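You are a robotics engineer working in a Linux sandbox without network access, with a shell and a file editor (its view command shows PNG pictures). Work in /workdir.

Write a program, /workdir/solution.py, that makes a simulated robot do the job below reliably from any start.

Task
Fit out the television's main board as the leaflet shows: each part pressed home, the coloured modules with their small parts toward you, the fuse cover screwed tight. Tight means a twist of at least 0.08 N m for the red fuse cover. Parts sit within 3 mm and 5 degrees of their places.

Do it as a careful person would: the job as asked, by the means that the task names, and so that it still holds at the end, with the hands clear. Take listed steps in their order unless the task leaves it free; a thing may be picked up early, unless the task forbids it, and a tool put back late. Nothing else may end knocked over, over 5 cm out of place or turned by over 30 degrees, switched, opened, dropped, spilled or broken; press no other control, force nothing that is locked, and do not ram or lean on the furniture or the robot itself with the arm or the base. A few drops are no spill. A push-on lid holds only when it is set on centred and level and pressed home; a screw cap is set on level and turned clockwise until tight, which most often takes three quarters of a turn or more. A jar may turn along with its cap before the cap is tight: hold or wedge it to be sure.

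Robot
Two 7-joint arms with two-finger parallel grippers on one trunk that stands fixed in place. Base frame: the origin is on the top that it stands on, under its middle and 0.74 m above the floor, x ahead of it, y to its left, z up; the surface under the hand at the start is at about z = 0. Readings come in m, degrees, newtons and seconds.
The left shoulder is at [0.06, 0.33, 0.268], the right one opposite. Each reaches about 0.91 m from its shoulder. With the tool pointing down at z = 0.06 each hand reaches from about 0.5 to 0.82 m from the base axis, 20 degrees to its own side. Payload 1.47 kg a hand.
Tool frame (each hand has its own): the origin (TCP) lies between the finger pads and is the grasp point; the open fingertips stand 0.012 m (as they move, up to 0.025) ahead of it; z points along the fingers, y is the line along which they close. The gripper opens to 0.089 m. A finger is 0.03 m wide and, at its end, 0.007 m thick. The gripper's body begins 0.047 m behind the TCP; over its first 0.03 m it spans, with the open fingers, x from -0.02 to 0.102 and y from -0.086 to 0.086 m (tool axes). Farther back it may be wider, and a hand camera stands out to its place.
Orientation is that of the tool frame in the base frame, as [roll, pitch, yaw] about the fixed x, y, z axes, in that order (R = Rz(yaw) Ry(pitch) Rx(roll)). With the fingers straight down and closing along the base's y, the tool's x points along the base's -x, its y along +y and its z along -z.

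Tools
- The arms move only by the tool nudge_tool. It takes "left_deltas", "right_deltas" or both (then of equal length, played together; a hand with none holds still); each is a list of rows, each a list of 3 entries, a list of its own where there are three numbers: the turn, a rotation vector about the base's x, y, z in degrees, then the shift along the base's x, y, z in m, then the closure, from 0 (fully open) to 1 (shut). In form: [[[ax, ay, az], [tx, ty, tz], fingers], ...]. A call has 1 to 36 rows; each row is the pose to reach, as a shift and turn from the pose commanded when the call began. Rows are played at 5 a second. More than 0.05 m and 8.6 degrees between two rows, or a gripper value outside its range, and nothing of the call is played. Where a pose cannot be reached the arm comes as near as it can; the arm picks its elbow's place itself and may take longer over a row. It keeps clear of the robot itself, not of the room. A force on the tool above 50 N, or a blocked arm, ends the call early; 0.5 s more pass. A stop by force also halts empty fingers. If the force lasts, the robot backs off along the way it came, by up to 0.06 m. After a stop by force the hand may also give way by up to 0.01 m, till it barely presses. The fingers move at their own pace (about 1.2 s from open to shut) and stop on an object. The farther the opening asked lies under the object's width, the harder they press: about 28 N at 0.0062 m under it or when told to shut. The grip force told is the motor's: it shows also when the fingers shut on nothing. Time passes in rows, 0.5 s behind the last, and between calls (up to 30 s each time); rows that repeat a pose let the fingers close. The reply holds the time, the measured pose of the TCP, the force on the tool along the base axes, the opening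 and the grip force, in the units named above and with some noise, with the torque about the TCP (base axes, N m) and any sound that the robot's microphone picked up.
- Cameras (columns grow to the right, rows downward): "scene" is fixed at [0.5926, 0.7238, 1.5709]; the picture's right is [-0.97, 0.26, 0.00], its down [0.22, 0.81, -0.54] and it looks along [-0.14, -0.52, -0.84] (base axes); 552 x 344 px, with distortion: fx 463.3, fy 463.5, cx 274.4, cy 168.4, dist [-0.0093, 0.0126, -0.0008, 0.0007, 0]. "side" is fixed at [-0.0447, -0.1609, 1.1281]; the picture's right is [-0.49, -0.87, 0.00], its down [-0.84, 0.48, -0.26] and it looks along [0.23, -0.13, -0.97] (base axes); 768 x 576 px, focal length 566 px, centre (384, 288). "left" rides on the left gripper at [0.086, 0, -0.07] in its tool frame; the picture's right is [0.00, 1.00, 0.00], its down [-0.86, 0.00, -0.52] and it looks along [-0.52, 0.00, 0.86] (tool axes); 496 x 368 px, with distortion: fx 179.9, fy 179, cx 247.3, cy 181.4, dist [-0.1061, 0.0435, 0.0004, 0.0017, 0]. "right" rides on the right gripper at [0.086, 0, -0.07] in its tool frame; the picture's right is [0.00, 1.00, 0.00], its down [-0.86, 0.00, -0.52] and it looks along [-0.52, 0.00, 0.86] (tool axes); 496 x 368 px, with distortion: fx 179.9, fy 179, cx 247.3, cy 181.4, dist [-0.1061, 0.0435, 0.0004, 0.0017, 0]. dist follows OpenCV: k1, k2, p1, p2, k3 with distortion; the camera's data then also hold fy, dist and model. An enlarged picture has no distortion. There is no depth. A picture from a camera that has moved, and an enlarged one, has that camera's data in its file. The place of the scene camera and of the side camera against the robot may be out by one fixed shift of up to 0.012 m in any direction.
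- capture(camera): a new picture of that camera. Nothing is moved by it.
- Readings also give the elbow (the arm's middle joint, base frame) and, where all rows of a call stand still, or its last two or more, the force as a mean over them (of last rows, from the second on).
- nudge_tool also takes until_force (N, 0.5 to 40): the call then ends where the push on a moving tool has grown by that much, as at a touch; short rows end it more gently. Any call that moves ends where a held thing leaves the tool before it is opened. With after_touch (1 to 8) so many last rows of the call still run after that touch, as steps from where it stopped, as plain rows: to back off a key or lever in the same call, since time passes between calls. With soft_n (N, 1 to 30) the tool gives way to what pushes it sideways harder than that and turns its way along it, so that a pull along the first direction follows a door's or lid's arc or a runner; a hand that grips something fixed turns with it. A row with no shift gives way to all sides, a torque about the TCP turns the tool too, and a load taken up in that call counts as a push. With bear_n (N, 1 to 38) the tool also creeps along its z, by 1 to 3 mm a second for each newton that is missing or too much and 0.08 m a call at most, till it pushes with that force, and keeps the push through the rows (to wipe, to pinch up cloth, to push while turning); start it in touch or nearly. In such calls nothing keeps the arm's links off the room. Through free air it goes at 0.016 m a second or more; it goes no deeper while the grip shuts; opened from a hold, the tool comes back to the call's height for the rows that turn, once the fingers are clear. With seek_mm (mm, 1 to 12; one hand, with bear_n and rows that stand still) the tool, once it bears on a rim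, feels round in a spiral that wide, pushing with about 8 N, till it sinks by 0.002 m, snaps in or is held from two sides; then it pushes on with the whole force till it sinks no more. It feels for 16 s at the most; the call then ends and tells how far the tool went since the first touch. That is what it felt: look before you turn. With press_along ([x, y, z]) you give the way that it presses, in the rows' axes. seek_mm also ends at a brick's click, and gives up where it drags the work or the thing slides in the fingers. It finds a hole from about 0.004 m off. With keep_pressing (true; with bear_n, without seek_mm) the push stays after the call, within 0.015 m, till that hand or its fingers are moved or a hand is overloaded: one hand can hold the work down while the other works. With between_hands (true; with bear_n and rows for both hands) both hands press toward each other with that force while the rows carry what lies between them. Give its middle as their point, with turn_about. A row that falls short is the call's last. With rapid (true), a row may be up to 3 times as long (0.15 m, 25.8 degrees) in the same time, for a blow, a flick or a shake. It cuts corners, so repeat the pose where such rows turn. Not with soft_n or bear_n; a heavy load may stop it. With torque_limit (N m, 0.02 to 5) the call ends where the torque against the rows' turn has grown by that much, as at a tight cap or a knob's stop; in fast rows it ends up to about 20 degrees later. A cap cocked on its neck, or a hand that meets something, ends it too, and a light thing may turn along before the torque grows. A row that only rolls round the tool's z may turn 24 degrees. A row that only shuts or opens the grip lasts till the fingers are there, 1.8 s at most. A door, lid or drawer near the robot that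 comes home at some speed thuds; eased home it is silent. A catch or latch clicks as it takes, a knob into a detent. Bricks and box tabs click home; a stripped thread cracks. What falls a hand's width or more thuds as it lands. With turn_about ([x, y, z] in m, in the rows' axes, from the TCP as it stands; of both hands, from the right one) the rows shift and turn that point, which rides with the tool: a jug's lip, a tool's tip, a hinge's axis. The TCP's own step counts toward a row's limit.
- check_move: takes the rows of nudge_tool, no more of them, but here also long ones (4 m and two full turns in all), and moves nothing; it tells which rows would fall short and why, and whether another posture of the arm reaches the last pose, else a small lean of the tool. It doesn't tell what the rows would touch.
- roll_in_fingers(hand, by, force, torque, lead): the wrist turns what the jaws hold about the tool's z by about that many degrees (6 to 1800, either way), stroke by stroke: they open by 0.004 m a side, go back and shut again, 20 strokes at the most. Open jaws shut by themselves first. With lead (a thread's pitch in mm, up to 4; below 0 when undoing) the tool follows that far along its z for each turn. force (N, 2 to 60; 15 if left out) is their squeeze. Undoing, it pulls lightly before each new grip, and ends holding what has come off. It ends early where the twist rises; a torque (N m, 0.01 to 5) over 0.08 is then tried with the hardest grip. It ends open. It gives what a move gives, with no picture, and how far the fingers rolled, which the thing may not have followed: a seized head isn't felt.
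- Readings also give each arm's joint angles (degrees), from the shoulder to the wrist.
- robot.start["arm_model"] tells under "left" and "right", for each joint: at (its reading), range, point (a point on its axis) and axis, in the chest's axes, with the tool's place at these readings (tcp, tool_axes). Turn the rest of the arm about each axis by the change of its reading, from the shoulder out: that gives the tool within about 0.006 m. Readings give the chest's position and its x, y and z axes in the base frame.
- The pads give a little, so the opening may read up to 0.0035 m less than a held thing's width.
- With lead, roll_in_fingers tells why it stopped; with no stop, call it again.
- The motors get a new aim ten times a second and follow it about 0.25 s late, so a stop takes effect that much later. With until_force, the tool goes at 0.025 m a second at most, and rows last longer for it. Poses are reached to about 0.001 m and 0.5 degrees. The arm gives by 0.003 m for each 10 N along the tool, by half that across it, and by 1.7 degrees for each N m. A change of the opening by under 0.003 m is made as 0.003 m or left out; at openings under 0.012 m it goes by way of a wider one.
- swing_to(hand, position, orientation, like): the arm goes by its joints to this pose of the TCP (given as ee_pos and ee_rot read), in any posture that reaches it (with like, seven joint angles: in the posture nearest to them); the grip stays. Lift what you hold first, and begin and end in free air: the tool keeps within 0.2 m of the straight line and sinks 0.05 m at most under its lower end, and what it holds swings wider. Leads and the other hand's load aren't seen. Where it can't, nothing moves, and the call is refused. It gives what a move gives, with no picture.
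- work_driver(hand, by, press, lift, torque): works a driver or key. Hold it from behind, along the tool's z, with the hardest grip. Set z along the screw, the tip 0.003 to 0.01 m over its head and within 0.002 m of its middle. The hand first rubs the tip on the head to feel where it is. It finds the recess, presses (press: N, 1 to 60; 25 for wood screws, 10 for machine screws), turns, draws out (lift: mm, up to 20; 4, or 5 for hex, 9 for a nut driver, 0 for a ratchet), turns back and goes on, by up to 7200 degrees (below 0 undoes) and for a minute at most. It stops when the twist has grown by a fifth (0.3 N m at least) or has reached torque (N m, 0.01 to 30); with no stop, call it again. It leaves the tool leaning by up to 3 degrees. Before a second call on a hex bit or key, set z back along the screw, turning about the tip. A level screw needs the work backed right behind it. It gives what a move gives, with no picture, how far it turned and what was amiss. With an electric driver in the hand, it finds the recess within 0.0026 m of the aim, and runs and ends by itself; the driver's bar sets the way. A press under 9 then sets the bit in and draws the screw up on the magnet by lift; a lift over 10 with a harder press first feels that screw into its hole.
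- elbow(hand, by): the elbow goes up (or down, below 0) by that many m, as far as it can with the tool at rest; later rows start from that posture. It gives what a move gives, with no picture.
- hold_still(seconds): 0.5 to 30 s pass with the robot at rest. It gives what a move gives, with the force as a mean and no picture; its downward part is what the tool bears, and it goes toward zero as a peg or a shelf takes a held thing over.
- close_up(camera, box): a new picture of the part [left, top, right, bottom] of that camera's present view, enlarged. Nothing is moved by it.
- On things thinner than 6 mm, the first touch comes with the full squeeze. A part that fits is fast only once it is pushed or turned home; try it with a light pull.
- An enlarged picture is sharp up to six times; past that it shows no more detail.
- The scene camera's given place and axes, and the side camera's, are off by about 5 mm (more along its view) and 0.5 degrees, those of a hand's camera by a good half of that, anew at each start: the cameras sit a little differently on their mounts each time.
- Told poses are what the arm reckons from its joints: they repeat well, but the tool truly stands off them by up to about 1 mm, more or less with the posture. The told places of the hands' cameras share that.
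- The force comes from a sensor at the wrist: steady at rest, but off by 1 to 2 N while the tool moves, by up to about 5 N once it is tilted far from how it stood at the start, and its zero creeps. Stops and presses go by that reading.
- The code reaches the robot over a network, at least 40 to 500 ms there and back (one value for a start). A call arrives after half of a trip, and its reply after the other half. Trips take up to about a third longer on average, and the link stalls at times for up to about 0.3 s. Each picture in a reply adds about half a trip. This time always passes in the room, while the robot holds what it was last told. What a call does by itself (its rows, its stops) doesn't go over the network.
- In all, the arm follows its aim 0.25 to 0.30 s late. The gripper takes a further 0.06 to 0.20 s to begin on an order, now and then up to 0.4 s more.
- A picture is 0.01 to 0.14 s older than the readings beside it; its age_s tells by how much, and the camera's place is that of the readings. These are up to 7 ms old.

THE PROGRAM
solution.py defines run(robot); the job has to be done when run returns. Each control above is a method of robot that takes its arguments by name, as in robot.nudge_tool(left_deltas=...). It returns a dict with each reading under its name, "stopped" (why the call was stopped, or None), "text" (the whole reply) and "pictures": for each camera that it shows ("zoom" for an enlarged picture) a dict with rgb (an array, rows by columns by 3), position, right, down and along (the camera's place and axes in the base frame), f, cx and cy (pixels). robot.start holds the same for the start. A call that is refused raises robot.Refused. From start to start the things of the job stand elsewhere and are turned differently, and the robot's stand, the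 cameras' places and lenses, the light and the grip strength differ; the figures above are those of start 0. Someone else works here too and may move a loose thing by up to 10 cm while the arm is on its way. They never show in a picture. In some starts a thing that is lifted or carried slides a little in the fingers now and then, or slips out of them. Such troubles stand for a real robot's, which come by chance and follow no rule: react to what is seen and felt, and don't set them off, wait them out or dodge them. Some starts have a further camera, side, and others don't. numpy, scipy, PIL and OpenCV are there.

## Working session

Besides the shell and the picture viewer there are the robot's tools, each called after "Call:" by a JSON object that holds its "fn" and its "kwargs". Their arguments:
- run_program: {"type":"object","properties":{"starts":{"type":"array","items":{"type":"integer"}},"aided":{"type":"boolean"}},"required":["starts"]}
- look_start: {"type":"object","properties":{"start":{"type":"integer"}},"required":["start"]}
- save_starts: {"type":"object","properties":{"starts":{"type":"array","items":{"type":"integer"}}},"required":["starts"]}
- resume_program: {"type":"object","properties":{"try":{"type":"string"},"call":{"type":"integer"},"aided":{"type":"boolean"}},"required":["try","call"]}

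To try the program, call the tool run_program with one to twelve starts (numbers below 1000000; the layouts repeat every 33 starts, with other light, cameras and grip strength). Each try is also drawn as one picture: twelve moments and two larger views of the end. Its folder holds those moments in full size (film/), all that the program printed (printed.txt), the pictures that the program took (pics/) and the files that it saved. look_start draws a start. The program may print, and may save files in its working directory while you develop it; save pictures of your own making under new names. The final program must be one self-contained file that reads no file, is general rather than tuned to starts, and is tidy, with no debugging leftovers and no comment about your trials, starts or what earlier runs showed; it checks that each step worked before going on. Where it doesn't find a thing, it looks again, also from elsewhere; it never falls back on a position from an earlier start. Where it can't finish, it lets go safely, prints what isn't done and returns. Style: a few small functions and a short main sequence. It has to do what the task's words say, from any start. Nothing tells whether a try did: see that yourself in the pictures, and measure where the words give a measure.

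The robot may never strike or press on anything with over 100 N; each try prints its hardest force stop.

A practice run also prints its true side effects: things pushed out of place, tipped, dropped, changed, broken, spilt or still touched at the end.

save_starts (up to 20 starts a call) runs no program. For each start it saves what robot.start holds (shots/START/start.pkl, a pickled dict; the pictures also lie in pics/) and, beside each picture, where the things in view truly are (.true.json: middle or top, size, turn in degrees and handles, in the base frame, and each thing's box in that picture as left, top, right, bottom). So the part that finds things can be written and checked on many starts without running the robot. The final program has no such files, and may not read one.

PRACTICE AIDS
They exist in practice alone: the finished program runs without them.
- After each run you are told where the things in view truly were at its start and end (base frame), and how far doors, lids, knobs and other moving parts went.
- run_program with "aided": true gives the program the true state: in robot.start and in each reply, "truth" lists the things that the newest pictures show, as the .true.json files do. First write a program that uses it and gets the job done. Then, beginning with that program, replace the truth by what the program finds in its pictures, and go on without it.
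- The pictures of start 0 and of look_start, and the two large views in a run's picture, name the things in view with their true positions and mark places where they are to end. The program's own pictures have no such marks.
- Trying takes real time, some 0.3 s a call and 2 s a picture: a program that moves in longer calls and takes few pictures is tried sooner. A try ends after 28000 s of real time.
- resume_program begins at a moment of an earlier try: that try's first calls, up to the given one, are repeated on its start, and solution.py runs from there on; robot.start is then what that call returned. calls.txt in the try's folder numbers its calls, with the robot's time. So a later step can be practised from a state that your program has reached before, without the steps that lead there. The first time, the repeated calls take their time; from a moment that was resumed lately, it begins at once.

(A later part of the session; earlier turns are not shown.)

```bash
cd /workdir; cat src/50_cell.py src/55_survey.py
```

```text
# ---------------------------------------------------------------- the work cell

CRUISE = 95 * MM        # between jobs the hands and their loads keep above this
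ATTITUDES = np.array([turn(Z, yaw) @ DOWN @ turn(Y, lean) for lean in (0, 18, -18, 36, -36) for yaw in range(0, 360, 30)])
VIEW_CHANGES = sorted(itertools.product((0, 25, -25, 50, -50, 90, -90, 180), (1, 0.6, 0.2), (0, 0.06, 0.14)),
                      key=lambda change: abs(change[0]) / 60 + 2 * (1 - change[1]) + 6 * change[2])


def backed_off(T, height):
    """The tool raised by that much on the line along which its open fingers pass a part."""
    way, raised = Z - T[..., 2:3, 1] * T[..., :3, 1], T.copy()
    raised[..., :3, 3] += way * height / way[..., 2:]
    return raised


def aloft(T, hand):
    """The tool raised until all of the hand is at cruising height."""
    return backed_off(T, max(0, CRUISE + SAFE + 3 * MM - (apply(T, hand[:, :3])[:, 2] - hand[:, 3]).min()))


class Cell:
    """The two arms and what is known of the things round them."""

    def __init__(self, robot):
        self.arms = [Arm(robot, side) for side in SHOULDER]
        self.board = self.leaflet = None
        self.parts = []
        self.hints = []                 # places near which a part was lost
        self.busy = self.arms[0]        # the arm that was last at work

    def other(self, arm):
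        return self.arms[arm is self.arms[0]]

    def loose(self, kind=None):
        return [part for part in self.parts if not part.home and kind in (None, part.kind)]

    def forget(self, part):
        if part in self.parts:
            self.parts.remove(part)
            self.hints = [part.middle, self.busy.tcp[:3, 3]]

    def fixtures(self):
        if self.leaflet is None:
            return [(STAND, np.eye(4)), ([block(WOOD, 4000, 4000, (-40, 0))], np.eye(4))]
        return [(STAND, np.eye(4)), (TABLE + SURROUNDS + TRAYS + NESTS + BOARD, self.board), (LEAFLET, self.leaflet)]

    def bodies(self, *but):
        return self.fixtures() + [(part.kind.solids, part.pose) for part in self.parts if part not in but]

    def hulls(self, but=None):
        return [([part.kind.hull], part.pose) for part in self.parts if part is not but]

    def obstacles(self, arm, bodies, other_at=PARKED):
        hand = OPEN_HAND[OPEN_HAND[:, 3] > 0]
        radii = np.r_[LINK_BALLS[:, 3], hand[:, 3]] + ARMS_APART
        balls = np.c_[arm_balls(self.other(arm).side, other_at[None], hand)[0], radii]
        return Obstacles(self.fixtures() + bodies, np.vstack([MAST, balls]))

    def airspace(self, arm, other_at=PARKED):
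        return self.obstacles(arm, [([block(UNKNOWN, 4000, 4000, (0, CRUISE / MM))], np.eye(4))], other_at)

    def rise(self, arm, **options):
        goal = aloft(arm.tcp, arm.hand())
        if goal[2, 3] > arm.tcp[2, 3] + 6 * MM:
            arm.slide(goal, **options)
            if arm.stopped:
                raise Setback(f"the {arm.side} hand is caught: {arm.stopped}")

    def park(self, arm):
        if stride(arm.joints, PARKED) > 0.03:
            self.travel(arm, PARKED)

    def travel(self, arm, goal):
        """Swing the arm to the goal posture along a clear way, with the other arm out of it."""
        self.rise(arm)
        if goal is not PARKED:
            self.park(self.other(arm))
            self.busy = arm
        if stride(arm.joints, goal) < 5 * MM:
            return
        airspace, trouble = self.airspace(arm, self.other(arm).joints), "no clear way"
        for attempt in range(6):
            way, held = find_way(arm.side, arm.joints, goal, arm.hand(), airspace, RNG, attempt > 1), arm.part
            try:
                for corner in way or []:
                    for hop in arm.hops(corner, least=1 + attempt % 3):
                        arm.swing(hop)
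                if way:
                    return
            except Setback as setback:
                if arm.stopped or arm.part is not held:
                    raise
                trouble = setback
        arm.barred.append(tool_pose(arm.side, goal))
        raise NoWay(f"the {arm.side} arm can't get there: {trouble}")

    def view(self, arm, points=None):
        robot = [body for each in self.arms for body in limbs(each.side, each.joints, each.tcp, each.opening)]
        return View(arm.picture(points), arm, robot)

    def viewpoints(self, arm, target, eye):
        """The (cost, posture) options from which the arm's camera, at eye, has the target in clear view."""
        airspace = self.airspace(arm)
        poses = ATTITUDES[angle((ATTITUDES @ CAMERA)[:, :3, :3] @ unit(Z - 0.3 * Y), unit(target - eye)) < 17]
        poses[:, :3, 3] = eye - poses[:, :3, :3] @ CAMERA[:3, 3]
        for T in poses[(airspace.hand_gaps(poses, OPEN_HAND) > SAFE) & (poses[:, 0, 3] > 0.03)]:
            option = not arm.shuns(T) and reachable(arm.side, [T], OPEN_HAND, airspace, arm.joints)
            if option and option[0] - 0.5 * stride(arm.joints, option[1]) < 0.7:
                if cast(limbs(arm.side, option[1], T, WIDEST), eye, around(target, 10 * MM) - eye)[0].min() > 1:
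                    yield option[0] + angle(T[:3, 2], -Z) / 200, option[1]

    def face(self, target, heading, slant, distance, arms=None, unlike=()):
        """Bring a camera to look down at the target from about that compass heading and slant; returns its arm.

        The view differs well from those from the points unlike.
        """
        arms = arms or sorted(self.arms, key=lambda arm: np.linalg.norm(SHOULDER[arm.side] - target)
                              - min(0.15, stride(arm.joints, PARKED)))
        bodies = self.bodies()
        for swerve, share, farther in VIEW_CHANGES:
            eye = target + (distance + farther) * (turn(Z, heading + swerve) @ turn(Y, slant * share))[:3, 2]
            fresh = all(angle(unit(eye - target), unit(point - target)) > 29 for point in unlike)
            if fresh and eye[0] > -0.02 and cast(bodies, eye, (target - eye)[None])[0][0] > 0.97:
                for arm in arms:
                    if options := list(itertools.islice(self.viewpoints(arm, target, eye), 5)):
                        with suppress(NoWay):
                            self.travel(arm, min(options, key=lambda option: option[0])[1])
                            arm.set_opening(WIDEST)
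                            return arm
        return None
# ---------------------------------------------------------------- looking round

def locate_bench(cell):
    """Find the board and the leaflet from high above; while the board doesn't show, look from other sides too."""
    sights = []
    for swivel in (0, 25, -25):
        for arm in cell.arms:
            cell.travel(arm, PARKED + swivel * np.eye(7)[0])
            view = cell.view(arm)
            rays = view.rays()
            x, y, _ = (view.eye - rays * view.eye[2] / np.minimum(rays[:, 2:], -1e-6)).T
            view.wood = arm.wood = np.median(view.tones[(x > 0.1) & (x < 0.55) & (np.abs(y) < 0.55)], axis=0)
            sights.append(Sight(view, cell.fixtures()))
        board, support = find_board(sights)
        if support > 0.25:
            break
    else:
        raise Setback("the board isn't to be seen")
    for sight in sights:
        sight.add([(SURROUNDS + TRAYS + BOARD, board)])
    cell.board, cell.leaflet = board, find_leaflet(board, sights)[0]


def calibrate(cell, arm):
    """Look at the board from four sides to learn how the arm's camera sits; returns the board's pose for this arm."""
    corners = apply(cell.board, lattice((-0.115, 0, 0.115), (-0.185, 0, 0.185), (0.03,)))
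    views = [cell.view(arm, corners) for heading in range(0, 360, 90) if cell.face(corners[4], heading, 18, 0.25, [arm])]
    if len(views) < 3:
        raise Setback(f"the {arm.side} camera can't get round the board")
    for shift, reaches in ((4, (3, 1.5, 0.8)), (1.5, (1.5, 0.8)), (1, (1, 0.8))):
        seen = []
        for view in views:
            view.pose = view.told @ arm.mount
            sights, T = [Sight(view, [(TABLE, cell.board)])], cell.board
            if shift > 2:
                T = climb(BOARD_SKIN, T[None], sights, spread([3, 3, 2], 0.3), keeps=(1, 2, 2, 2, 2, 1))[0]
            seen.append(align(BOARD, T, sights, spread(shift, 0.5), reaches)[0])
        arm.mount, cell.board = solve_mount(views, seen, cell.board)
    return cell.board


def floor_points(cell):
    """Points on all that a part could lie on within the arms' reach; on the board too once one has been lost."""
    bodies = [(STAND, np.eye(4)), (TABLE + SURROUNDS + TRAYS + FRAME, cell.board), (LEAFLET, cell.leaflet),
              *((part.kind.solids, part.pose) for part in cell.parts if part.home)]
    points, colour = floor_under(bodies, lattice(np.arange(-30, 850, 6), np.arange(-1100, 1100, 6)) * MM)
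    reach = np.hypot(points[:, 0] - 0.06, np.abs(points[:, 1]) - 0.33)
    return points[~np.isin(colour, (-1, UNKNOWN, PAPER)) & (reach < 0.8) & ((colour != CIRCUIT) | bool(cell.hints))]


def missing(cell, kinds=KINDS):
    """Those of the kinds of which a part's place isn't known."""
    known = [part.kind for part in cell.parts]
    return [kind for kind in kinds if known.count(kind) < KINDS[kind]]


def telling_headings(part):
    """The two sides from which a part shows which way round it is."""
    across, _, along = part.pose[:3, :3].T
    axis = along if abs(along[2]) < 0.7 else Y if part.kind.round else across
    if part.kind in MODULES.values() and abs(across[2]) < 0.7:
        axis = across
    heading = np.degrees(np.arctan2(axis[1], axis[0]))
    return heading + 12, heading + 168


def inspect(cell, guess, kinds):
    """Look closely, from two sides, at a guess; the part of those kinds that is there takes its place and is returned."""
    cell.forget(guess)
    part, sights, headings = guess, [], []
    while part and (fresh := [heading for heading in telling_headings(part)
                              if all(abs((heading - used + 180) % 360 - 180) > 50 for used in headings)]):
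        headings += fresh
        for heading in fresh:
            if arm := cell.face(part.middle, heading, 34, 0.21, unlike=[sight.view.eye for sight in sights[-1:]]):
                sights.append(Sight(cell.view(arm, around(part.middle, part.kind.radius + 22 * MM)), cell.bodies()))
        feet = floor_under([(TABLE + TRAYS + FRAME, cell.board)], part.middle[None])[0]
        part = recognise(missing(cell, kinds), part, feet, sights) if sights else None
    if part:
        cell.parts = [other for other in cell.parts if other.home or not other.overlaps(part)] + [part]
    return part


def take_stock(cell, view, floor, kinds, rests, visited):
    """Note the parts of those kinds that a view shows over the floor's points; returns which points it shows."""
    sight = Sight(view, cell.bodies(*cell.loose()))
    for part in cell.loose():
        gain, area = sight.judge(part.kind.skin, part.pose[None])[:, 0]
        if gain < -0.5 * area - 100:
            inspect(cell, part, KINDS)
    sight.add([(part.kind.solids, part.pose) for part in cell.loose()])
    shown = view.shows(floor, 30) & sight.sees(floor + 12 * MM * Z)
    while guess := pick_out(missing(cell, kinds), floor[shown], sight, rests, visited):
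        visited.append(guess.middle)
        if part := inspect(cell, guess, kinds):
            sight.add([(part.kind.solids, part.pose)])
    return shown


def look_closer(cell, target, heading, radius):
    arm = cell.face(target + 25 * MM * Z, heading, 23, 0.27)
    return arm and cell.view(arm, around(target, radius))


def search_racks(cell):
    for kinds, nests in RACKS:
        feet = apply(cell.board, np.array(nests) * MM)
        if missing(cell, kinds):
            if view := look_closer(cell, feet.mean(0), 160, np.ptp(feet, axis=0).max() / 2 + 50 * MM):
                take_stock(cell, view, feet, kinds, UPRIGHT, [])


def survey(cell, needed, seat):
    """Look for the parts whose places aren't known: in the racks, where one was lost, in its socket and all round."""
    search_racks(cell)
    floor, visited = floor_points(cell), []
    spots = floor[::17]
    apart = cdist(spots[:, :2], spots[:, :2])
    doubt = sum(weight * np.exp(-(np.linalg.norm((spots - centre)[:, :2], axis=1) / width) ** 2)
                for weight, centre, width in [(1, cell.board[:3, 3], 0.6), *((20, hint, 0.15) for hint in cell.hints)])
    for looks in range(45):
        if looks and not missing(cell) or looks >= 20 and cell.loose(needed):
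            break
        if looks % 20 == 3 and cell.hints and missing(cell, [needed]):
            inspect(cell, Part(needed, seat), [needed])
        if looks % 15 == 14:
            visited.clear()
        best = ((apart < 0.13) @ doubt).argmax()
        doubt[apart[best] < 0.1] *= 0.4
        if view := look_closer(cell, spots[best], RNG.uniform(0, 360), 0.15):
            doubt[take_stock(cell, view, floor, KINDS, ANY_REST, visited)[::17]] *= 0.05
    if not cell.loose(needed):
        cell.parts = [part for part in cell.parts if part.home]
        raise NotFound(f"no {needed.name} is to be found")


def confirm(cell, part):
    """The part as a fresh look shows it."""
    found = inspect(cell, part, KINDS)
    if not found or found.kind is not part.kind:
        raise Setback(f"the {part.kind.name} isn't where it was")
    return found
```

```bash
cd /workdir; cat src/60_plan.py src/70_handle.py
```

```text
# ---------------------------------------------------------------- planning how to move a part

PAD = 30 * MM
STEEPEST = 76           # degrees that the tool may lean as it takes or leaves a part on the bench
ASIDE = 3               # in place of a number of stopovers: the part is only to be got out into the open
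PATIENCE = 2500         # how many stances are weighed for one kind of move
COLUMN = np.array([0, 6, 12, 20, 30, 42, 56, 75]) * MM
BARE_BENCH = Obstacles([([block(WOOD, 4000, 4000, (-40, 0))], np.eye(4))], [])


def lean_of(T):
    return angle(T[..., :3, 2], -Z)


def contact_patch(corners):
    """A part's width along y, and a grid over what flat fingers touch on both of those sides."""
    sides = [corners[sign * corners[:, 1] > (sign * corners[:, 1]).max() - 0.6 * MM] for sign in (1, -1)]
    low, high = np.max([side.min(0) for side in sides], 0), np.min([side.max(0) for side in sides], 0)
    xs, zs = (np.linspace(low[k], high[k], 2 + int((high[k] - low[k]) / (2 * MM))) for k in (0, 2))
    return round(np.ptp(corners[:, 1]), 4), lattice(xs, [(low[1] + high[1]) / 2], zs)


def grips(kind):
    """Firm ways to take a part: the tool's pose in its frame, the width held, a cost and a number for the direction."""
    frames = [*(kind.spins[:6] if kind.round else (np.eye(4), turn(Z, 90))), turn(X, 90)]
    holds = [(frame, kind) for frame in frames] + [(np.eye(4), handle) for handle in kind.handles]
    for direction, ((frame, body), lean, flip) in enumerate(itertools.product(holds, range(0, 360, 15), (0, 180))):
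        width, patch = contact_patch(body.corners @ frame[:3, :3])
        axes, way = (turn(Y, lean) @ turn(Z, flip))[:3, :3], frame[:3, :3]
        if body is not kind and axes[2, 2] < -0.3:
            continue
        points, middle = patch @ axes, kind.middle @ way @ axes
        places = [(points[:, 0].mean() + aside, points[:, 2].min() + depth)
                  for aside, depth, _ in lattice((0, 6, -6), (9, 12, 15, 19, 24)) * MM]
        if kind.thin and way[0, 0] > 0.99:
            places += corner_places(body.half[0], patch, axes)
        for x, tip in places:
            held = points[(np.abs(points[:, 0] - x) < PAD / 2) & (points[:, 2] < tip)]
            firm = np.sqrt(held.var(0).sum()) if len(held) else 0
            if firm > (1.5 if kind.thin else 2) * MM and tip < points[:, 2].max() + 9 * MM:
                cost = 3 * MM / firm + 12 * np.linalg.norm(held.mean(0) - middle)
                cost += 20 * abs(x - points[:, 0].mean())
                yield frame @ pose(axes @ [x, points[0, 1], tip - tip_ahead(width)], axes), width, cost, direction


def corner_places(depth, patch, axes):
    """Where the fingers' ends are, along the tool's x and z, when a corner of them all but meets the bench.

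    That is how a thin part that lies flat is taken.
    """
    down = X * np.sign(axes[0, 2])
    corners = lattice([down[0] * (depth - 1.1 * MM)], [0], np.unique(patch[:, 2])) @ axes
    return [(x - np.sign(down @ axes[:, 0]) * (PAD + MM) / 2, tip) for x, _, tip in corners]


def pinches(kind, T):
    """Makeshift ways to take a part where it lies, from any heading, given as for grips."""
    for direction, (yaw, lean, _) in enumerate(lattice(range(0, 360, 10), range(-60, 61, 15))):
        axes = T[:3, :3].T @ (turn(Z, yaw) @ DOWN @ turn(Y, lean))[:3, :3]
        width, middle = np.ceil(np.ptp(kind.corners @ axes[:, 1]) / (2 * MM)) * 2 * MM, kind.middle @ axes
        for aside, beyond, _ in lattice((0, 6, -6, 12, -12), (8, 4, 2) if kind.thin else (8, 3, -2)) * MM:
            cost = 10 * (width - 2 * kind.half.min()) + 30 * abs(aside) + 40 * (8 * MM - beyond)
            if width < WIDEST - 14 * MM:
                yield pose(axes @ (middle + [aside, 0, beyond - tip_ahead(width)]), axes), width, cost, direction


def leeway_for(kind, stopovers):
    """The least clearance for the fingers."""
    return (0.7 if stopovers == ASIDE or kind.thin else 2) * MM


def squeeze(obstacles, poses, widths, least):
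    """How tight it is to come down to each tool pose and shut there (inf if too tight), and the opening to come with."""
    costs, openings = np.full(len(poses), np.inf), np.zeros(len(poses))
    for width in np.unique(widths):
        some = np.flatnonzero((widths == width) & (lean_of(poses) < STEEPEST) & (np.abs(poses[:, 2, 1]) < 0.6))
        gaps = obstacles.hand_gaps(poses[some], hand_balls(width))
        for play, extra in ((1.5 * MM + least, 0.4), (7 * MM, 0)):
            for height in COLUMN:
                some, gaps = some[gaps > least], gaps[gaps > least]
                gaps = np.minimum(gaps, obstacles.hand_gaps(backed_off(poses[some], height), hand_balls(width + 2 * play)))
            cost = np.where(gaps > least, extra + 80 * np.maximum(0, 5 * MM - gaps), np.inf)
            better = cost < costs[some]
            costs[some[better]], openings[some[better]] = cost[better], width + 2 * play
    return costs, openings


@dataclass
class Grasp:
    tool: np.ndarray    # the tool's pose in the part's frame
    width: float


@dataclass
class Stance:
    cost: float
    joints: np.ndarray  # the posture at cruising height
    opening: float
    pose: np.ndarray    # of the part


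@dataclass
class Move:
    arm: Arm
    grasp: Grasp
    take: Stance
    put: Stance
    stopovers: int      # how often the part has still to be taken anew


def stopover_rests(kind):
    """How a part is left on the bench at its last stopover and at an earlier one; thin parts topple from their feet."""
    if not kind.thin:
        return UPRIGHT, LYING[:2] + UPRIGHT
    return LYING[:2], LYING[:2] if kind.round else UPSIDE_DOWN


@cache
def grip_table(kind):
    """The grips' columns, and how tight each is on a bare bench at either stopover."""
    tools, widths, costs, directions = map(np.array, zip(*grips(kind)))

    def tightness(poses):
        level = np.where(np.abs(poses[:, 2, 1]) < 0.3, 0, np.inf)
        return squeeze(BARE_BENCH, poses, widths, leeway_for(kind, 1))[0] + (lean_of(poses) / 110) ** 2 + level

    return tools, widths, costs, directions, [np.min([tightness(T @ tools) for T in resting(kind, [0 * Z], rests, 360)], 0)
                                              for rests in stopover_rests(kind)]


def open_spots(cell, part, seat, whim):
    """A few places on the bench with room all round, near the part's way to its seat and far from nooks it could roll into."""
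    places = apply(cell.board, lattice(np.arange(-330, 380, 20), np.arange(-520, 480, 20)) * MM) * [1, 1, 0]
    things = Obstacles([(STAND, np.eye(4)), (SURROUNDS + TRAYS + FRAME, cell.board), (LEAFLET, cell.leaflet),
                        *cell.hulls(but=part)], MAST)
    room = things.gaps(places[:, None] + 5 * MM * Z, np.array([part.kind.radius + 15 * MM]))
    nooks = np.vstack([apply(cell.leaflet, LEAFLET_ENDS), apply(cell.board, CLUTTER)])
    costs = (12 * (FAR - room) + 10 * (room < 0) + 15 * np.maximum(0, 0.17 - places[:, 0])
             + 2.5 * np.maximum(0, 0.24 - cdist(places, nooks).min(1)) + 0.3 * whim * RNG.random(len(room))
             + 0.6 * cdist(places, [part.middle, seat[:3, 3]]).sum(1))
    for _ in range(14):
        spot = places[costs.argmin()]
        costs[np.linalg.norm(places - spot, axis=1) < 70 * MM] = np.inf
        yield spot


class Planner:
    """Finds how to bring a part to its seat, by way of other rests on the bench where one grasp won't do.

    With some whim it strays from the best choices, so that a second attempt differs from the first.
    """

    def __init__(self, cell, part, seat, whim):
        kind = self.kind = part.kind
        self.arms, self.start, self.whim = cell.arms, part.pose, whim
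        self.obstacles = {arm: cell.obstacles(arm, cell.hulls(but=part)) for arm in cell.arms}
        self.things = Obstacles(cell.fixtures() + cell.hulls(but=part), MAST)
        tools, widths, costs, directions, tight = grip_table(kind)
        upright, seated = lean_of(tools) < kind.lean, costs + np.inf
        seated[upright] = (lean_of(tools[upright]) / 22) ** 2 + np.min(
            [squeeze(self.things, T @ tools[upright], widths[upright], 2 * MM)[0] for T in seat @ kind.spins], 0)
        costs = costs + whim * RNG.random(len(costs))
        self.grips = [(tools, widths, costs + extra, directions) for extra in (seated, *tight)]
        spots = list(open_spots(cell, part, seat, whim))
        self.goals = [seat @ kind.spins, *(resting(kind, spots, rests, 30)
                                           for rests in (*stopover_rests(kind), [pose(axes=part.pose[:3, :3])]))]
        self.onwards, self.patience = {}, 0

    def onward(self, stop, stopovers):
        """The next move from one of the goals that leave so many stopovers, or None."""
        if (stop, stopovers) not in self.onwards:
            self.onwards[stop, stopovers] = self.move(self.goals[stopovers][stop], stopovers - 1, enough=1)
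        return self.onwards[stop, stopovers]

    def stance(self, arm, T, grasp, tight, opening, near):
        """How the arm comes down to the part's pose T from the posture near; None if it can't."""
        self.patience -= 1
        hand = hand_balls(opening)
        top = aloft(T @ grasp.tool, hand_balls(opening, apply(inverse(grasp.tool), self.kind.corners[::3])))
        gap = self.obstacles[arm].hand_gaps([top], hand)[0]
        if gap > 4 * MM and not arm.shuns(top) and not arm.shuns(T @ grasp.tool):
            reach = reachable(arm.side, [top, T @ grasp.tool], hand, self.obstacles[arm], near)
            return reach and Stance(tight + reach[0] + 150 * max(0, SAFE - gap), reach[1], opening, T)

    def delivery(self, arm, grasp, near, stopovers):
        """The best stance to end a carry with, or None."""
        if self.patience < 0:
            return None
        goals = self.goals[stopovers]
        tools = goals @ grasp.tool
        fit = np.flatnonzero(np.abs(tools[:, 2, 1]) < 0.3)
        widths = np.full(len(fit), grasp.width)
        tight, openings = squeeze(self.things, tools[fit], widths, leeway_for(self.kind, stopovers))
        tight += 0.6 * fit / len(goals) * (stopovers > 0)
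        stances = []
        for k in np.argsort(tight)[:min(60, np.isfinite(tight).sum())]:
            stance = self.stance(arm, goals[fit[k]], grasp, tight[k], openings[k], near)
            if stance and (stopovers != 2 or self.onward(fit[k], 2)):
                stances.append((stance, fit[k]))
            if len(stances) >= (12, 10, 2, 6)[stopovers]:
                break
        stances.sort(key=lambda option: option[0].cost)
        return next((stance for stance, stop in stances if stopovers != 1 or self.onward(stop, 1)), None)

    def move(self, start, stopovers, enough):
        """The best move from the pose start after which the part has to be taken anew so many times, or None."""
        if self.patience < 0:
            return None
        table = self.grips[stopovers] if stopovers < ASIDE else [np.array(c) for c in zip(*pinches(self.kind, start))]
        tools, widths, costs, directions = (column[np.isfinite(table[2])] for column in table)
        poses = start @ tools
        tight, openings = squeeze(self.things, poses, widths, leeway_for(self.kind, stopovers))
        costs = costs + tight + (lean_of(poses) / 70) ** 2 + 2 * poses[:, 2, 1] ** 2
        order = np.argsort(costs + self.whim * RNG.random(len(costs)))[:np.isfinite(tight).sum()]
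        order = order[np.sort(np.unique(directions[order], return_index=True)[1])]
        takes = []
        for k, arm in itertools.product(order, self.arms):
            grasp = Grasp(tools[k], widths[k])
            if len(takes) < 8 and (take := self.stance(arm, start, grasp, costs[k], openings[k], arm.joints)):
                takes.append((take, arm, grasp))
        moves = (Move(arm, grasp, take, put, stopovers) for take, arm, grasp in sorted(takes, key=lambda take: take[0].cost)
                 if (put := self.delivery(arm, grasp, take.joints, stopovers)))
        return min(itertools.islice(moves, enough), key=lambda move: move.take.cost + move.put.cost, default=None)

    def first_move(self, options=(0, 1, 2, ASIDE)):
        for stopovers in options:
            self.patience = PATIENCE
            if move := self.move(self.start, stopovers, enough=(4, 2, 1, 2)[stopovers]):
                return move
        return None

    def move_on(self, arm, options=(0, 1, 2, ASIDE)):
        """Where the arm should bring the part that it holds already."""
        for stopovers in options:
            self.patience = PATIENCE
            if stopovers or lean_of(arm.grasp.tool) < self.kind.lean + 8:
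                if put := self.delivery(arm, arm.grasp, arm.joints, stopovers):
                    return Move(arm, arm.grasp, None, put, stopovers)
        return None
# ---------------------------------------------------------------- carrying a part

GIVE = 0.3 * MM         # how far the arm gives for each newton
SLIDES = lattice((0, 4, -4), (0, 5, -5), (0, 7, -7))[1:]        # mm along the tool's x and z, degrees about its y


def raised(T, height):
    return pose(height * Z) @ T


def sight_of(cell, arm, part):
    return Sight(cell.view(arm, around(part.middle, part.kind.radius + 18 * MM)), cell.bodies(part))


def take(cell, part, move):
    """Go to the part, make sure that it is still there, and grip it."""
    arm, kind, grasp = move.arm, part.kind, move.grasp
    cell.travel(arm, move.take.joints)
    arm.set_opening(WIDEST)
    sights = [sight_of(cell, arm, part)]
    fingers = apply(part.pose @ grasp.tool, finger_balls(WIDEST)[:, :3])
    height = apply(part.pose, kind.corners)[:, 2].max() - fingers[:, 2].min() + 15 * MM
    arm.set_opening(move.take.opening)
    arm.feel_way(backed_off(part.pose @ grasp.tool, height))
    sights.append(sight_of(cell, arm, part))
    T, support = align(kind.solids, part.pose, sights, spread([2, 2, 1], [1.5, 1.5, 3]), (2.5, 1.2, 0.8))
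    if support < BARELY_SEEN or not colours_agree(kind, T, sights[1:]):
        raise Setback(f"the {kind.name} isn't where it was")
    part.pose = unspun(kind, T, part.pose)
    arm.feel_way(part.pose @ grasp.tool)
    tool = centred(inverse(part.pose) @ arm.tcp, grasp.tool)
    arm.set_opening(0)
    firm = -4.5 * MM < arm.opening - grasp.width < 1.5 * MM
    if not firm and not (move.stopovers == ASIDE and arm.opening > kind.half.min()):
        arm.set_opening(move.take.opening)
        raise Setback(f"the fingers didn't close well on the {kind.name}")
    arm.part, arm.grasp = part, Grasp(tool, grasp.width if firm else arm.opening)


def centred(tool, planned):
    """The grasp once the fingers have squared the part up between them."""
    step = step_between(planned, tool)
    closing = planned[:3, 1]
    return displaced(planned, np.r_[step[:3] - closing * (step[:3] @ closing), closing * (step[3:] @ closing)])


def lift(cell, arm):
    """Raise the part to cruising height, after drawing it away from a wall or from under the board's edge if need be."""
    hand = arm.hand()
    eaves = Obstacles([(FRAME[:1] + WALLS, cell.board), (STAND, np.eye(4)), (LEAFLET, cell.leaflet)], MAST)

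    def room(T):
        return eaves.hand_gaps([raised(T, height) for height in COLUMN[1:]], hand).min()

    if room(arm.tcp) < 3 * MM:
        shifts = [pose(20 * MM * turn(Z, heading)[:3, 0] + 1 * MM * Z) for heading in range(0, 360, 30)]
        arm.feel_way(max((shift @ arm.tcp for shift in shifts), key=room), force=12)
    cell.rise(arm, until_force=25)


def check_hold(cell, arm):
    """See how the part sits in the fingers, since it may have slid."""
    part, kind, axes = arm.part, arm.part.kind, arm.tcp[:3, :3]
    part.pose = expected = arm.tcp @ inverse(arm.grasp.tool)
    sights, pivot = [sight_of(cell, arm, part)], arm.tcp[:3, 3] + 15 * MM * axes[:, 2] - expected[:3, 3]

    def fit(start, odds, leeway=([3, 0.4, 3], [0.4, 6, 0.4]), reaches=(3, 1.5, 0.8, 0.5)):
        T, support = align(kind.solids, start, sights, spread(*leeway, axes, pivot), reaches)
        slide = np.linalg.norm(apply(T, kind.corners) - apply(expected, kind.corners), axis=1).mean()
        return support + odds - 0.01 * slide / MM, T

    coloured = climb(kind.skin, expected[None], sights, spread([4, 0, 4], [0, 8, 0], axes), keeps=(1,) * 7)[0]
    fits = [fit(expected, 0.06, ([0.6, 0.4, 0.6], [0.4, 1.5, 0.4]), (1.5, 0.8, 0.5)), fit(expected, 0), fit(coloured, 0),
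            *(fit(displaced(expected, spread([x, 0, z], [0, tip, 0], axes, pivot).sum(1)), -0.045) for x, z, tip in SLIDES)]
    part.pose = unspun(kind, max(fits, key=lambda fit: fit[0])[1], expected)
    arm.grasp = Grasp(inverse(part.pose) @ arm.tcp, arm.grasp.width)


def touch_down(arm, floor, pace):
    """Go down till something is felt, to the height floor at most; returns the force as it read before."""
    rest = arm.force
    arm.slide(raised(arm.tcp, floor - arm.tcp[2, 3]), pace, until_force=2.5)
    arm.shift(0 * Z)
    return rest


def let_go(cell, arm, opening, rest):
    """Take the push off, open the fingers and lift the hand away."""
    arm.shift(Z * max(0, arm.force[2] - rest[2] - 1) * GIVE)
    part, arm.part = arm.part, None
    part.pose = arm.tcp @ inverse(arm.grasp.tool)
    arm.set_opening(opening)
    cell.rise(arm)


def set_down(cell, arm, put):
    """Carry the part to a place on the bench and leave it there."""
    cell.travel(arm, put.joints)
    check_hold(cell, arm)
    tool = put.pose @ arm.grasp.tool
    arm.feel_way(aloft(tool, arm.hand()))
    arm.feel_way(raised(tool, 5 * MM))
    let_go(cell, arm, put.opening, touch_down(arm, tool[2, 3] - 7 * MM, 1 * MM))
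```

```bash
cd /workdir; cat src/75_fasten.py src/80_job.py src/90_main.py; cat dev/t66.py dev/t65.py dev/hooks.py
```

```text
# ---------------------------------------------------------------- making a part fast

FITTED = np.array([3 * MM, 3 * MM, 5])      # how far a part may be from its seat: across, in height and in degrees
# Where to feel for a socket, along the fingers' faces and across them; a part's place is surer across them.
FEELERS = np.array(sorted(lattice(range(-3, 4), range(-2, 3)), key=lambda at: np.hypot(at[0], 2.1 * at[1]))) * 1.1 * MM


def socket_sight(cell, arm, seat):
    sight = Sight(cell.view(arm, around(seat[:3, 3] + 8 * MM * Z, 70 * MM)), cell.bodies(arm.part))
    sight.add([(arm.part.kind.solids, arm.tcp @ inverse(arm.grasp.tool))])
    return sight


def line_up(cell, arm, seat, sights):
    """Bring the part just over its socket; returns the tool's pose once the part is home."""
    kind = arm.part.kind
    height = (kind.mouth - kind.seat) * MM
    arm.feel_way(raised(seat @ arm.grasp.tool, height + 14 * MM))
    check_hold(cell, arm)
    sights, pivot = [*sights, socket_sight(cell, arm, seat)], seat[:3, 3] - cell.board[:3, 3]
    board, support = max((align(BOARD, cell.board, sights, spread(shift, 0.15, pivot=pivot), reaches)
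                          for shift, reaches in ((1.2, (2, 1, 0.6)), (2.5, (4, 2, 1, 0.6)))), key=lambda fit: fit[1])
    if support < BARELY_SEEN:
        raise Setback(f"the socket for the {kind.name} isn't to be seen")
    home = pose(apply(board @ inverse(cell.board), seat[:3, 3]), seat[:3, :3]) @ arm.grasp.tool
    arm.feel_way(raised(home, height + 4 * MM))
    return home


def press(arm, rest, floor, force, rim=np.inf):
    """Push on in small steps, yielding sideways, till a snap, that force or the height floor; then take the push off.

    A part that stands fast above the height rim has missed its socket, and isn't forced.
    """
    start, ordered, touch = arm.tcp[:3, 3], np.zeros(3), arm.tcp[2, 3]
    while not arm.snapped and (push := arm.force[2] - rest[2]) < force and arm.tcp[2, 3] > floor:
        if push < 4:
            touch = arm.tcp[2, 3]
        if push > max(6, 0.37 * force) and arm.tcp[2, 3] > max(rim, touch - 1 * MM):
            break
        step = (0.25 * MM * (arm.force - rest) + 0.6 * (start - arm.tcp[:3, 3])) * [1, 1, 0] - 2 * MM * Z
        arm.shift(step)
        ordered += step
        if arm.stopped:
            return
    arm.shift(arm.tcp[:3, 3] - start - ordered)


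def push_in(arm, home, offsets, gently):
    """Press the part down at each offset in turn till it enters its socket; returns the force as it reads at rest."""
    kind = arm.part.kind
    floor, inside = home[2, 3] - 3 * MM, home[2, 3] + kind.entry * MM
    for offset in offsets @ [np.cross(home[:3, 1], Z), home[:3, 1] * [1, 1, 0], Z]:
        arm.slide(pose(offset + (arm.tcp[2, 3] - home[2, 3]) * Z) @ home)
        rest = touch_down(arm, floor, 2 * MM)
        press(arm, rest, floor, kind.push, inside if gently else np.inf)
        if arm.snapped or arm.tcp[2, 3] < inside:
            break
        arm.shift(4 * MM * Z)
    return rest


def insert(cell, arm, put):
    """Carry the part to its socket and make it fast there, or leave it standing there to be pressed or screwed home."""
    part, kind = arm.part, arm.part.kind
    cell.travel(arm, put.joints)
    sights, arm.snapped = [socket_sight(cell, arm, put.pose)], False
    for attempt, feelers in enumerate((11, 1, 23, 5)):
        home = line_up(cell, arm, put.pose, sights)
        rest = push_in(arm, home, FEELERS[:feelers], gently=attempt % 2 == 0 or not kind.snaps)
        done = arm.tcp[2, 3] < home[2, 3] + kind.entry * MM
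        if kind.snaps:
            done = arm.snapped or done and attempt >= (3 if kind in MODULES.values() else 1)
        if done:
            let_go(cell, arm, put.opening, rest)
            part.pose = put.pose
            part.home = arm.snapped if kind.snaps else kind is not COVER and looks_seated(cell, arm, part)
            return
        cell.rise(arm, until_force=25)
    raise Setback(f"the {kind.name} doesn't go in")


def misfit(kind, T, seat):
    """How far a pose is from the seat: across and in height, and in degrees."""
    T = unspun(kind, T, seat)
    step = min((step_between(seat @ spin, T) for spin in kind.spins), key=lambda step: step[3:] @ step[3:])
    return np.array([np.linalg.norm(step[:2]), abs(step[2]), np.degrees(np.linalg.norm(step[3:]))])


def looks_seated(cell, arm, part):
    """Whether the hand's camera, from where it is, sees the part in its place rather than perched on a rim."""
    kind, sights = part.kind, [sight_of(cell, arm, part)]
    starts = [part.pose, *(raised(part.pose, 3 * MM) @ turn(axis, 6) for axis in (X, -X, Y, -Y))]
    (T, support), *perched = (align(kind.solids, T, sights, spread([1, 1, 2], 2), (2.5, 1.2, 0.8)) for T in starts)
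    return (support > max(BARELY_SEEN, *(other - 0.2 for _, other in perched))
            and colours_agree(kind, T, sights) and (misfit(kind, T, part.pose) < FITTED).all())


def press_with_fingertips(cell, part, seat):
    """Press home a part that stands in its socket; tells whether it went all the way."""
    hand, top, options = hand_balls(0.0), apply(seat, 2 * part.kind.middle) + tip_ahead(0) * Z, []
    for arm, yaw in itertools.product(cell.arms, range(0, 360, 30)):
        T, obstacles = pose(top) @ turn(Z, yaw) @ DOWN, cell.obstacles(arm, cell.hulls(but=part))
        if obstacles.hand_gaps([T], hand)[0] > 2 * MM:
            if reach := reachable(arm.side, [aloft(T, hand), T], hand, obstacles, arm.joints):
                options.append((*reach, arm, T))
    if not options:
        return False
    _, joints, arm, T = min(options, key=lambda option: option[0])
    cell.travel(arm, joints)
    arm.set_opening(0)
    arm.feel_way(raised(T, part.pose[2, 3] - seat[2, 3] + 6 * MM))
    arm.snapped = False
    press(arm, touch_down(arm, top[2] - 3 * MM, 2 * MM), top[2] - 3 * MM, part.kind.push + 3)
    down = arm.snapped or abs(arm.tcp[2, 3] - top[2]) < 2 * MM
    cell.rise(arm)
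    return down


def tighten(cell, part, seat):
    """Screw down the cover that stands on its holder; tells whether it came tight in its place."""
    part.pose = raised(seat, part.pose[2, 3] - seat[2, 3])
    if not (move := Planner(cell, part, seat, 0).first_move([0])):
        raise Setback(f"the {part.kind.name} can't be got at")
    take(cell, part, move)
    arm = move.arm
    arm.part, part.pose = None, seat
    with suppress(Setback):
        for _ in range(3):
            arm.call("roll_in_fingers", hand=arm.side, by=1500, force=20, torque=0.14, lead=2)
            if arm.stopped:
                break
    tight = "torque asked for" in (arm.stopped or "")
    arm.set_opening(move.take.opening)
    cell.rise(arm)
    return tight and looks_seated(cell, arm, part)
# ---------------------------------------------------------------- the job

def deliver(cell, part, move, seat, whim):
    """Bring the held part where the move ends, or else somewhere safe; the hand is empty afterwards."""
    arm = move.arm
    for attempt in range(1, 6):
        try:
            lift(cell, arm)
            return (set_down if move.stopovers else insert)(cell, arm, move.put)
        except Setback:
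            if not arm.part:
                raise
            move = Planner(cell, part, seat, whim + attempt).move_on(arm, (0, 1, 2, ASIDE)[attempt // 2:]) or move
    let_go(cell, arm, arm.opening + 8 * MM, touch_down(arm, 0, 5 * MM))
    raise Setback(f"the {part.kind.name} can't be brought anywhere")


def carry(cell, part, move, seat, whim):
    """Make the move, unless there is no way to the part; if it goes wrong, the part's place is no longer known."""
    try:
        take(cell, part, move)
        deliver(cell, part, move, seat, whim)
    except NoWay:
        pass
    except Setback:
        cell.forget(part)
        raise


def make_room(cell, part, seat, whim):
    """Put aside a loose neighbour that hems the part in."""
    for other in sorted(cell.loose(), key=lambda other: np.linalg.norm(other.middle - part.middle))[1:4]:
        if np.linalg.norm(other.middle - part.middle) < 0.13:
            other = confirm(cell, other)
            if move := Planner(cell, other, seat, whim).first_move([ASIDE]):
                carry(cell, other, move, seat, whim)
                return confirm(cell, other)
    raise Setback(f"the {part.kind.name} can't be got at")


def fetch(cell, kind, seat, whim):
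    """Bring a part of that kind home, in as many moves as it takes."""
    part = min(cell.loose(kind), key=lambda part: np.linalg.norm(part.middle - seat[:3, 3]) + 0.3 * whim * RNG.random())
    play, pressed = [4 * MM, (kind.mouth - kind.seat + 1.5) * MM, 10 if kind.snaps else 4], False
    for _ in range(8):
        part = confirm(cell, part)
        in_socket = (misfit(kind, part.pose, seat) < play).all()
        if in_socket and kind is COVER:
            part.home = tighten(cell, part, seat)
        elif in_socket and not pressed:
            pressed, part.home = True, press_with_fingertips(cell, part, seat)
        elif move := Planner(cell, part, seat, whim).first_move():
            carry(cell, part, move, seat, whim)
        else:
            make_room(cell, part, seat, whim)
        if part.home:
            part.pose = seat
            return
    raise Setback(f"the {kind.name} won't stay where it is put")


def fit(cell, kind, seat):
    """Do one step of the leaflet; after a setback, look round afresh and try again."""
    troubles = []
    while len(troubles) < 16 and sum(isinstance(trouble, NotFound) for trouble in troubles) < 4:
        if len(troubles) % 4 == 0:
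            for arm in cell.arms:
                arm.barred.clear()
        try:
            if troubles or not cell.loose(kind):
                survey(cell, kind, seat)
            return fetch(cell, kind, seat, whim=0.3 * min(10, len(troubles)))
        except Setback as setback:
            troubles.append(setback)
    raise troubles[-1]


def get_bearings(cell):
    for _ in range(3):
        try:
            locate_bench(cell)
            boards = [calibrate(cell, arm) for arm in cell.arms]
            cell.board = displaced(boards[0], step_between(*boards) / 2)
            for arm, board in zip(cell.arms, boards):
                arm.offset += (cell.board - board)[:3, 3]
            return
        except Setback as setback:
            trouble = setback
    raise trouble
def run(robot):
    cell, steps = Cell(robot), list(STEPS)
    try:
        get_bearings(cell)
        while steps:
            kind, at = steps[0]
            fit(cell, kind, cell.board @ pose(np.r_[at, kind.seat] * MM))
            steps.pop(0)
    except Setback as setback:
        print(f"Stopped: {setback}. Not fitted: {', '.join(kind.name for kind, _ in steps)}.")
    for arm in cell.arms:
        with suppress(Setback):
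            cell.park(arm)
# link balls over start pictures
from core import *
ims=[]
for a in sys.argv[1:]:
    run,cam=a.split(':'); name,kw,r=pickle.load(open(glob.glob(f'runs/*_start{run}/rec.pkl')[-1],'rb')); z=r['pictures'][cam]; im=cv2.imdecode(z['rgb'],1)[...,::-1].copy(); K=660/im.shape[1]*1.0; im=cv2.resize(im,None,fx=K,fy=K,interpolation=cv2.INTER_CUBIC)
    for s in SHOULDER:
        q=np.array(r[s+'_joint angles'])*SENSE[s]; c=arm_balls(s,q[None],np.empty((0,4)))[0]; l=(c-z['position'])@np.array([z['right'],z['down'],z['along']]).T
        mask=np.zeros(im.shape[:2],np.uint8)
        for link in range(1,7):
            mask[:]=0
            for p,rad in zip(l[LINK_OF==link],LINK_BALLS[LINK_OF==link,3]):
                if p[2]>.05:
                    d=np.random.default_rng(0).normal(size=(400,3)); pts=p+unit(d)*rad; uv=(pts[:,:2]/pts[:,2:]*z['f']+[z['cx'],z['cy']])*K; cv2.fillConvexPoly(mask,cv2.convexHull(uv.astype(np.int32)),1)
            cv2.drawContours(im,cv2.findContours(mask,0,1)[0],-1,[(255,0,0),(0,160,0),(0,0,255),(255,0,255),(0,200,255),(255,200,0)][link-1],1)
    ims.append(im)
mont(ims,2)
from core import *
for q in ([26,-36,-1,154,13,92,-145],[19,-43,0,154,11,101,-156]):
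    q=np.array(q,float); c=arm_balls('right',q[None],np.empty((0,4)))[0]; e=c[:,1]-LINK_BALLS[:,3]
    F=links('right',q[None])[0]
    for l in range(1,7):
        i=np.flatnonzero(LINK_OF==l); k=i[e[i].argmin()]; print(l,(LINK_BALLS[k]*1e3).round(),'at',(c[k]*1e3).round(),'extent',round(e[k]*1e3),'wall dir in link',(F[l,:3,:3].T@-Y).round(2))
# dev only: logging and recording
import sys,time,os,pickle,traceback,functools,re
np.set_printoptions(precision=1,suppress=True,linewidth=220)
REPLAY=globals().get('REPLAY')
LOG=open('log.txt' if not REPLAY else '/tmp/replay.log','w'); NOW=[0,0]; TRUTH={}; TRACE=[]
START=int(os.getcwd().split('start')[-1]) if not REPLAY else REPLAY-132000
def P(*a): print('%4d %5.0f'%tuple(NOW),*a,file=LOG,flush=True)
def S6(A,B,axes=np.eye(3)): s=step_between(A,B); return np.r_[s[:3]@axes*1e3,np.degrees(s[3:]@axes)]
def PS(T,k): return '%s z%s y%s'%(apply(T,k.middle)*1e3,(T[:3,2]*100).round().astype(int),(T[:3,1]*100).round().astype(int))
class Recorder:
    def __init__(s,robot):
        s.r=robot; s.Refused=robot.Refused; s.start=robot.start; s.f=open('rec.pkl','wb') if not REPLAY else None; s.dump(('start',{},s.slim(robot.start,True)))
    def slim(s,r,all=False):
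        r=dict(r); r['pictures']={k:{**p,'rgb':cv2.imencode('.png',p['rgb'])[1]} for k,p in r.get('pictures',{}).items() if all or k=='zoom'} if s.f else {}
        return r
    def dump(s,x):
        if s.f: pickle.dump(x,s.f); s.f.flush()
    def __getattr__(s,name):
        def f(**kw):
            try: r=getattr(s.r,name)(**kw)
            except s.Refused as e:
                NOW[0]+=1; s.dump((name,kw,str(e))); P('   REFUSED',name,str(e)[:150]); raise
            NOW[0]+=1; NOW[1]=r.get('t',NOW[1]); s.dump((name,kw,s.slim(r)))
            TRUTH['last']=r.get('truth',[])
            h=[l for l in r.get('text','').split('\n') if l.startswith('heard') and l!='heard: snap']
            if h or (r.get('stopped') and 'as much as was asked' not in r['stopped']): P('   .',name,str(r.get('stopped'))[:75],h)
            if name=='roll_in_fingers' or 'seek_mm' in kw: P('   text',re.sub(r'\n(left|right|chest|t:)[^\n]*','','\n'+r['text']).replace('\n',' | ')[:300])
            return r
        return f
def near_truth(part):
    ts=[t for t in TRUTH.get('last',[]) if np.linalg.norm(np.array(t['centre'])-part.middle)<.02]
    return ' '.join('T[%s %s %s %s %s]'%(t['name'][:6],(part.middle-t['centre'])*1e3,t['yaw'],t['tilt'],t['foot_top_z']) for t in ts)
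def wrap(name,after=None,before=None,owner=None):
    f=getattr(owner,name) if owner else globals()[name]
    def g(*a,**k):
        pre=before(*a,**k) if before else None; t=time.process_time()
        r=f(*a,**k)
        if after:
            m=after(r,pre,*a,**k)
            if m is not None: P(name+('(%.0fs)'%(time.process_time()-t))*(time.process_time()-t>1.5),m)
        return r
    setattr(owner,name,g) if owner else globals().__setitem__(name,g)
ALIGNS=[]
wrap('align',lambda r,p,*a,**k:ALIGNS.append(r))
wrap('locate_bench',lambda r,p,c:'%s leaflet %s'%(c.board[:3,3]*1e3,(inverse(c.board)@c.leaflet)[:3,3]*1e3))
wrap('calibrate',lambda r,p,c,a:'%s mount %s board %s'%(a.side,S6(np.eye(4),a.mount),S6(np.eye(4),c.board)))
wrap('survey',lambda r,p,c,*a:'missing %s '%[k.name for k in missing(c)]+'; '.join('%s %s'%(q.kind.name[:6],(q.middle*1e3).round().astype(int)) for q in c.parts if not q.home))
PINS=[]
wrap('pinpoint',lambda r,p,k,g,s,tumbled=False:PINS.append('%s%s:%.2f'%(k.name[:3],'*'*tumbled,r[1])))
wrap('inspect',lambda r,p,c,q,ks:'%s %s -> %s (%s)'%(q.kind.name[:9],(q.middle*1e3).round().astype(int),'NOTHING '+near_truth(q) if not r else '%s %s %s'%('' if r.kind is q.kind else 'IS '+r.kind.name,PS(r.pose,r.kind),near_truth(r)),' '.join(PINS)),lambda *a:PINS.clear())
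wrap('forget',None,lambda c,q:q in c.parts and sys._getframe(2).f_code.co_name!='inspect' and P('FORGET',q.kind.name,(q.middle*1e3).round(),sys._getframe(2).f_code.co_name),owner=Cell)
def _mv(m,p,s,*a,**k): return 'NONE' if not m else '%s stopovers %d cost %.1f lean %.0f/%.0f w %.1f open %.0f/%.0f tool %s to %s'%(m.arm.side,m.stopovers,m.put.cost+(m.take.cost if m.take else 0),lean_of(s.start@m.grasp.tool),lean_of(m.put.pose@m.grasp.tool),m.grasp.width*1e3,m.take.opening*1e3 if m.take else 0,m.put.opening*1e3,m.grasp.tool[:3,3]*1e3,m.put.pose[:3,3]*1e3)
wrap('first_move',_mv,owner=Planner); wrap('move_on',_mv,owner=Planner)
wrap('take',lambda r,p,c,q,m:'  sup %.2f refined %s opening %.1f'%(ALIGNS[-1][1],S6(p,q.pose),m.arm.opening*1e3),lambda c,q,m:q.pose)
wrap('check_hold',lambda r,p,c,a:'  sup %s change %s z%s %s'%('%.2f %.2f'%(ALIGNS[-29][1],max(f[1] for f in ALIGNS[-29:])),S6(inverse(p),inverse(a.grasp.tool)),(a.part.pose[:3,2]*100).round().astype(int),near_truth(a.part)),lambda c,a:a.grasp.tool)
wrap('line_up',lambda r,p,c,a,seat,s:(TRACE.__setitem__(slice(None),[r]),'  sup %.2f socket %s'%(ALIGNS[-1][1],(apply(ALIGNS[-1][0]@inverse(c.board),seat[:3,3])-seat[:3,3])*1e3))[1])
wrap('touch_down',lambda r,p,a,fl,*x:'  by %s force %s over floor %.1f'%(S6(p,a.tcp)[:3],a.force-r,(a.tcp[2,3]-fl)*1e3),lambda a,*x:a.tcp)
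STEPLOG=[]
wrap('shift',lambda r,p,a,by:STEPLOG.append((a.tcp[:3,3],a.force)),owner=Arm)
wrap('press',lambda r,p,a,rest,fl,*x:'  %s %s xy %s left %s'%('SNAP' if a.snapped else 'nosnap',' '.join('%.1f:%.0f'%((x[2]-fl)*1e3-3,F[2]-rest[2]) for x,F in STEPLOG),(a.tcp[:2,3]-p[:2,3])*1e3,a.force-rest),lambda a,*x:(STEPLOG.clear(),a.tcp)[1])
wrap('tighten',lambda r,p,*a:'RESULT fuse cover %s'%r)
wrap('looks_seated',lambda r,p,c,a,q:'  %s sup %.2f misfit %s %s'%(r,ALIGNS[-5][1],misfit(q.kind,ALIGNS[-5][0],q.pose)*[1e3,1e3,1],near_truth(q)))
wrap('press_with_fingertips',lambda r,p,*a:str(r))
wrap('insert',lambda r,p,c,a,put:(p.kind.snaps and looks_seated(c,a,p),'RESULT %s %s'%(p.kind.name,p.home))[1],lambda c,a,put:a.part)
wrap('fit',None,lambda c,k,s:P('==== STEP',sum(q.home for q in c.parts),k.name))
_init=Setback.__init__
def _sb(s,m): _init(s,m); P('SETBACK',m)
Setback.__init__=_sb
_run=run
def run(robot):
    t0=time.time()
    try: _run(Recorder(robot))
    except Exception: P(traceback.format_exc())
    finally: P('END wall %.0f cpu %.0f'%(time.time()-t0,time.process_time()))
```

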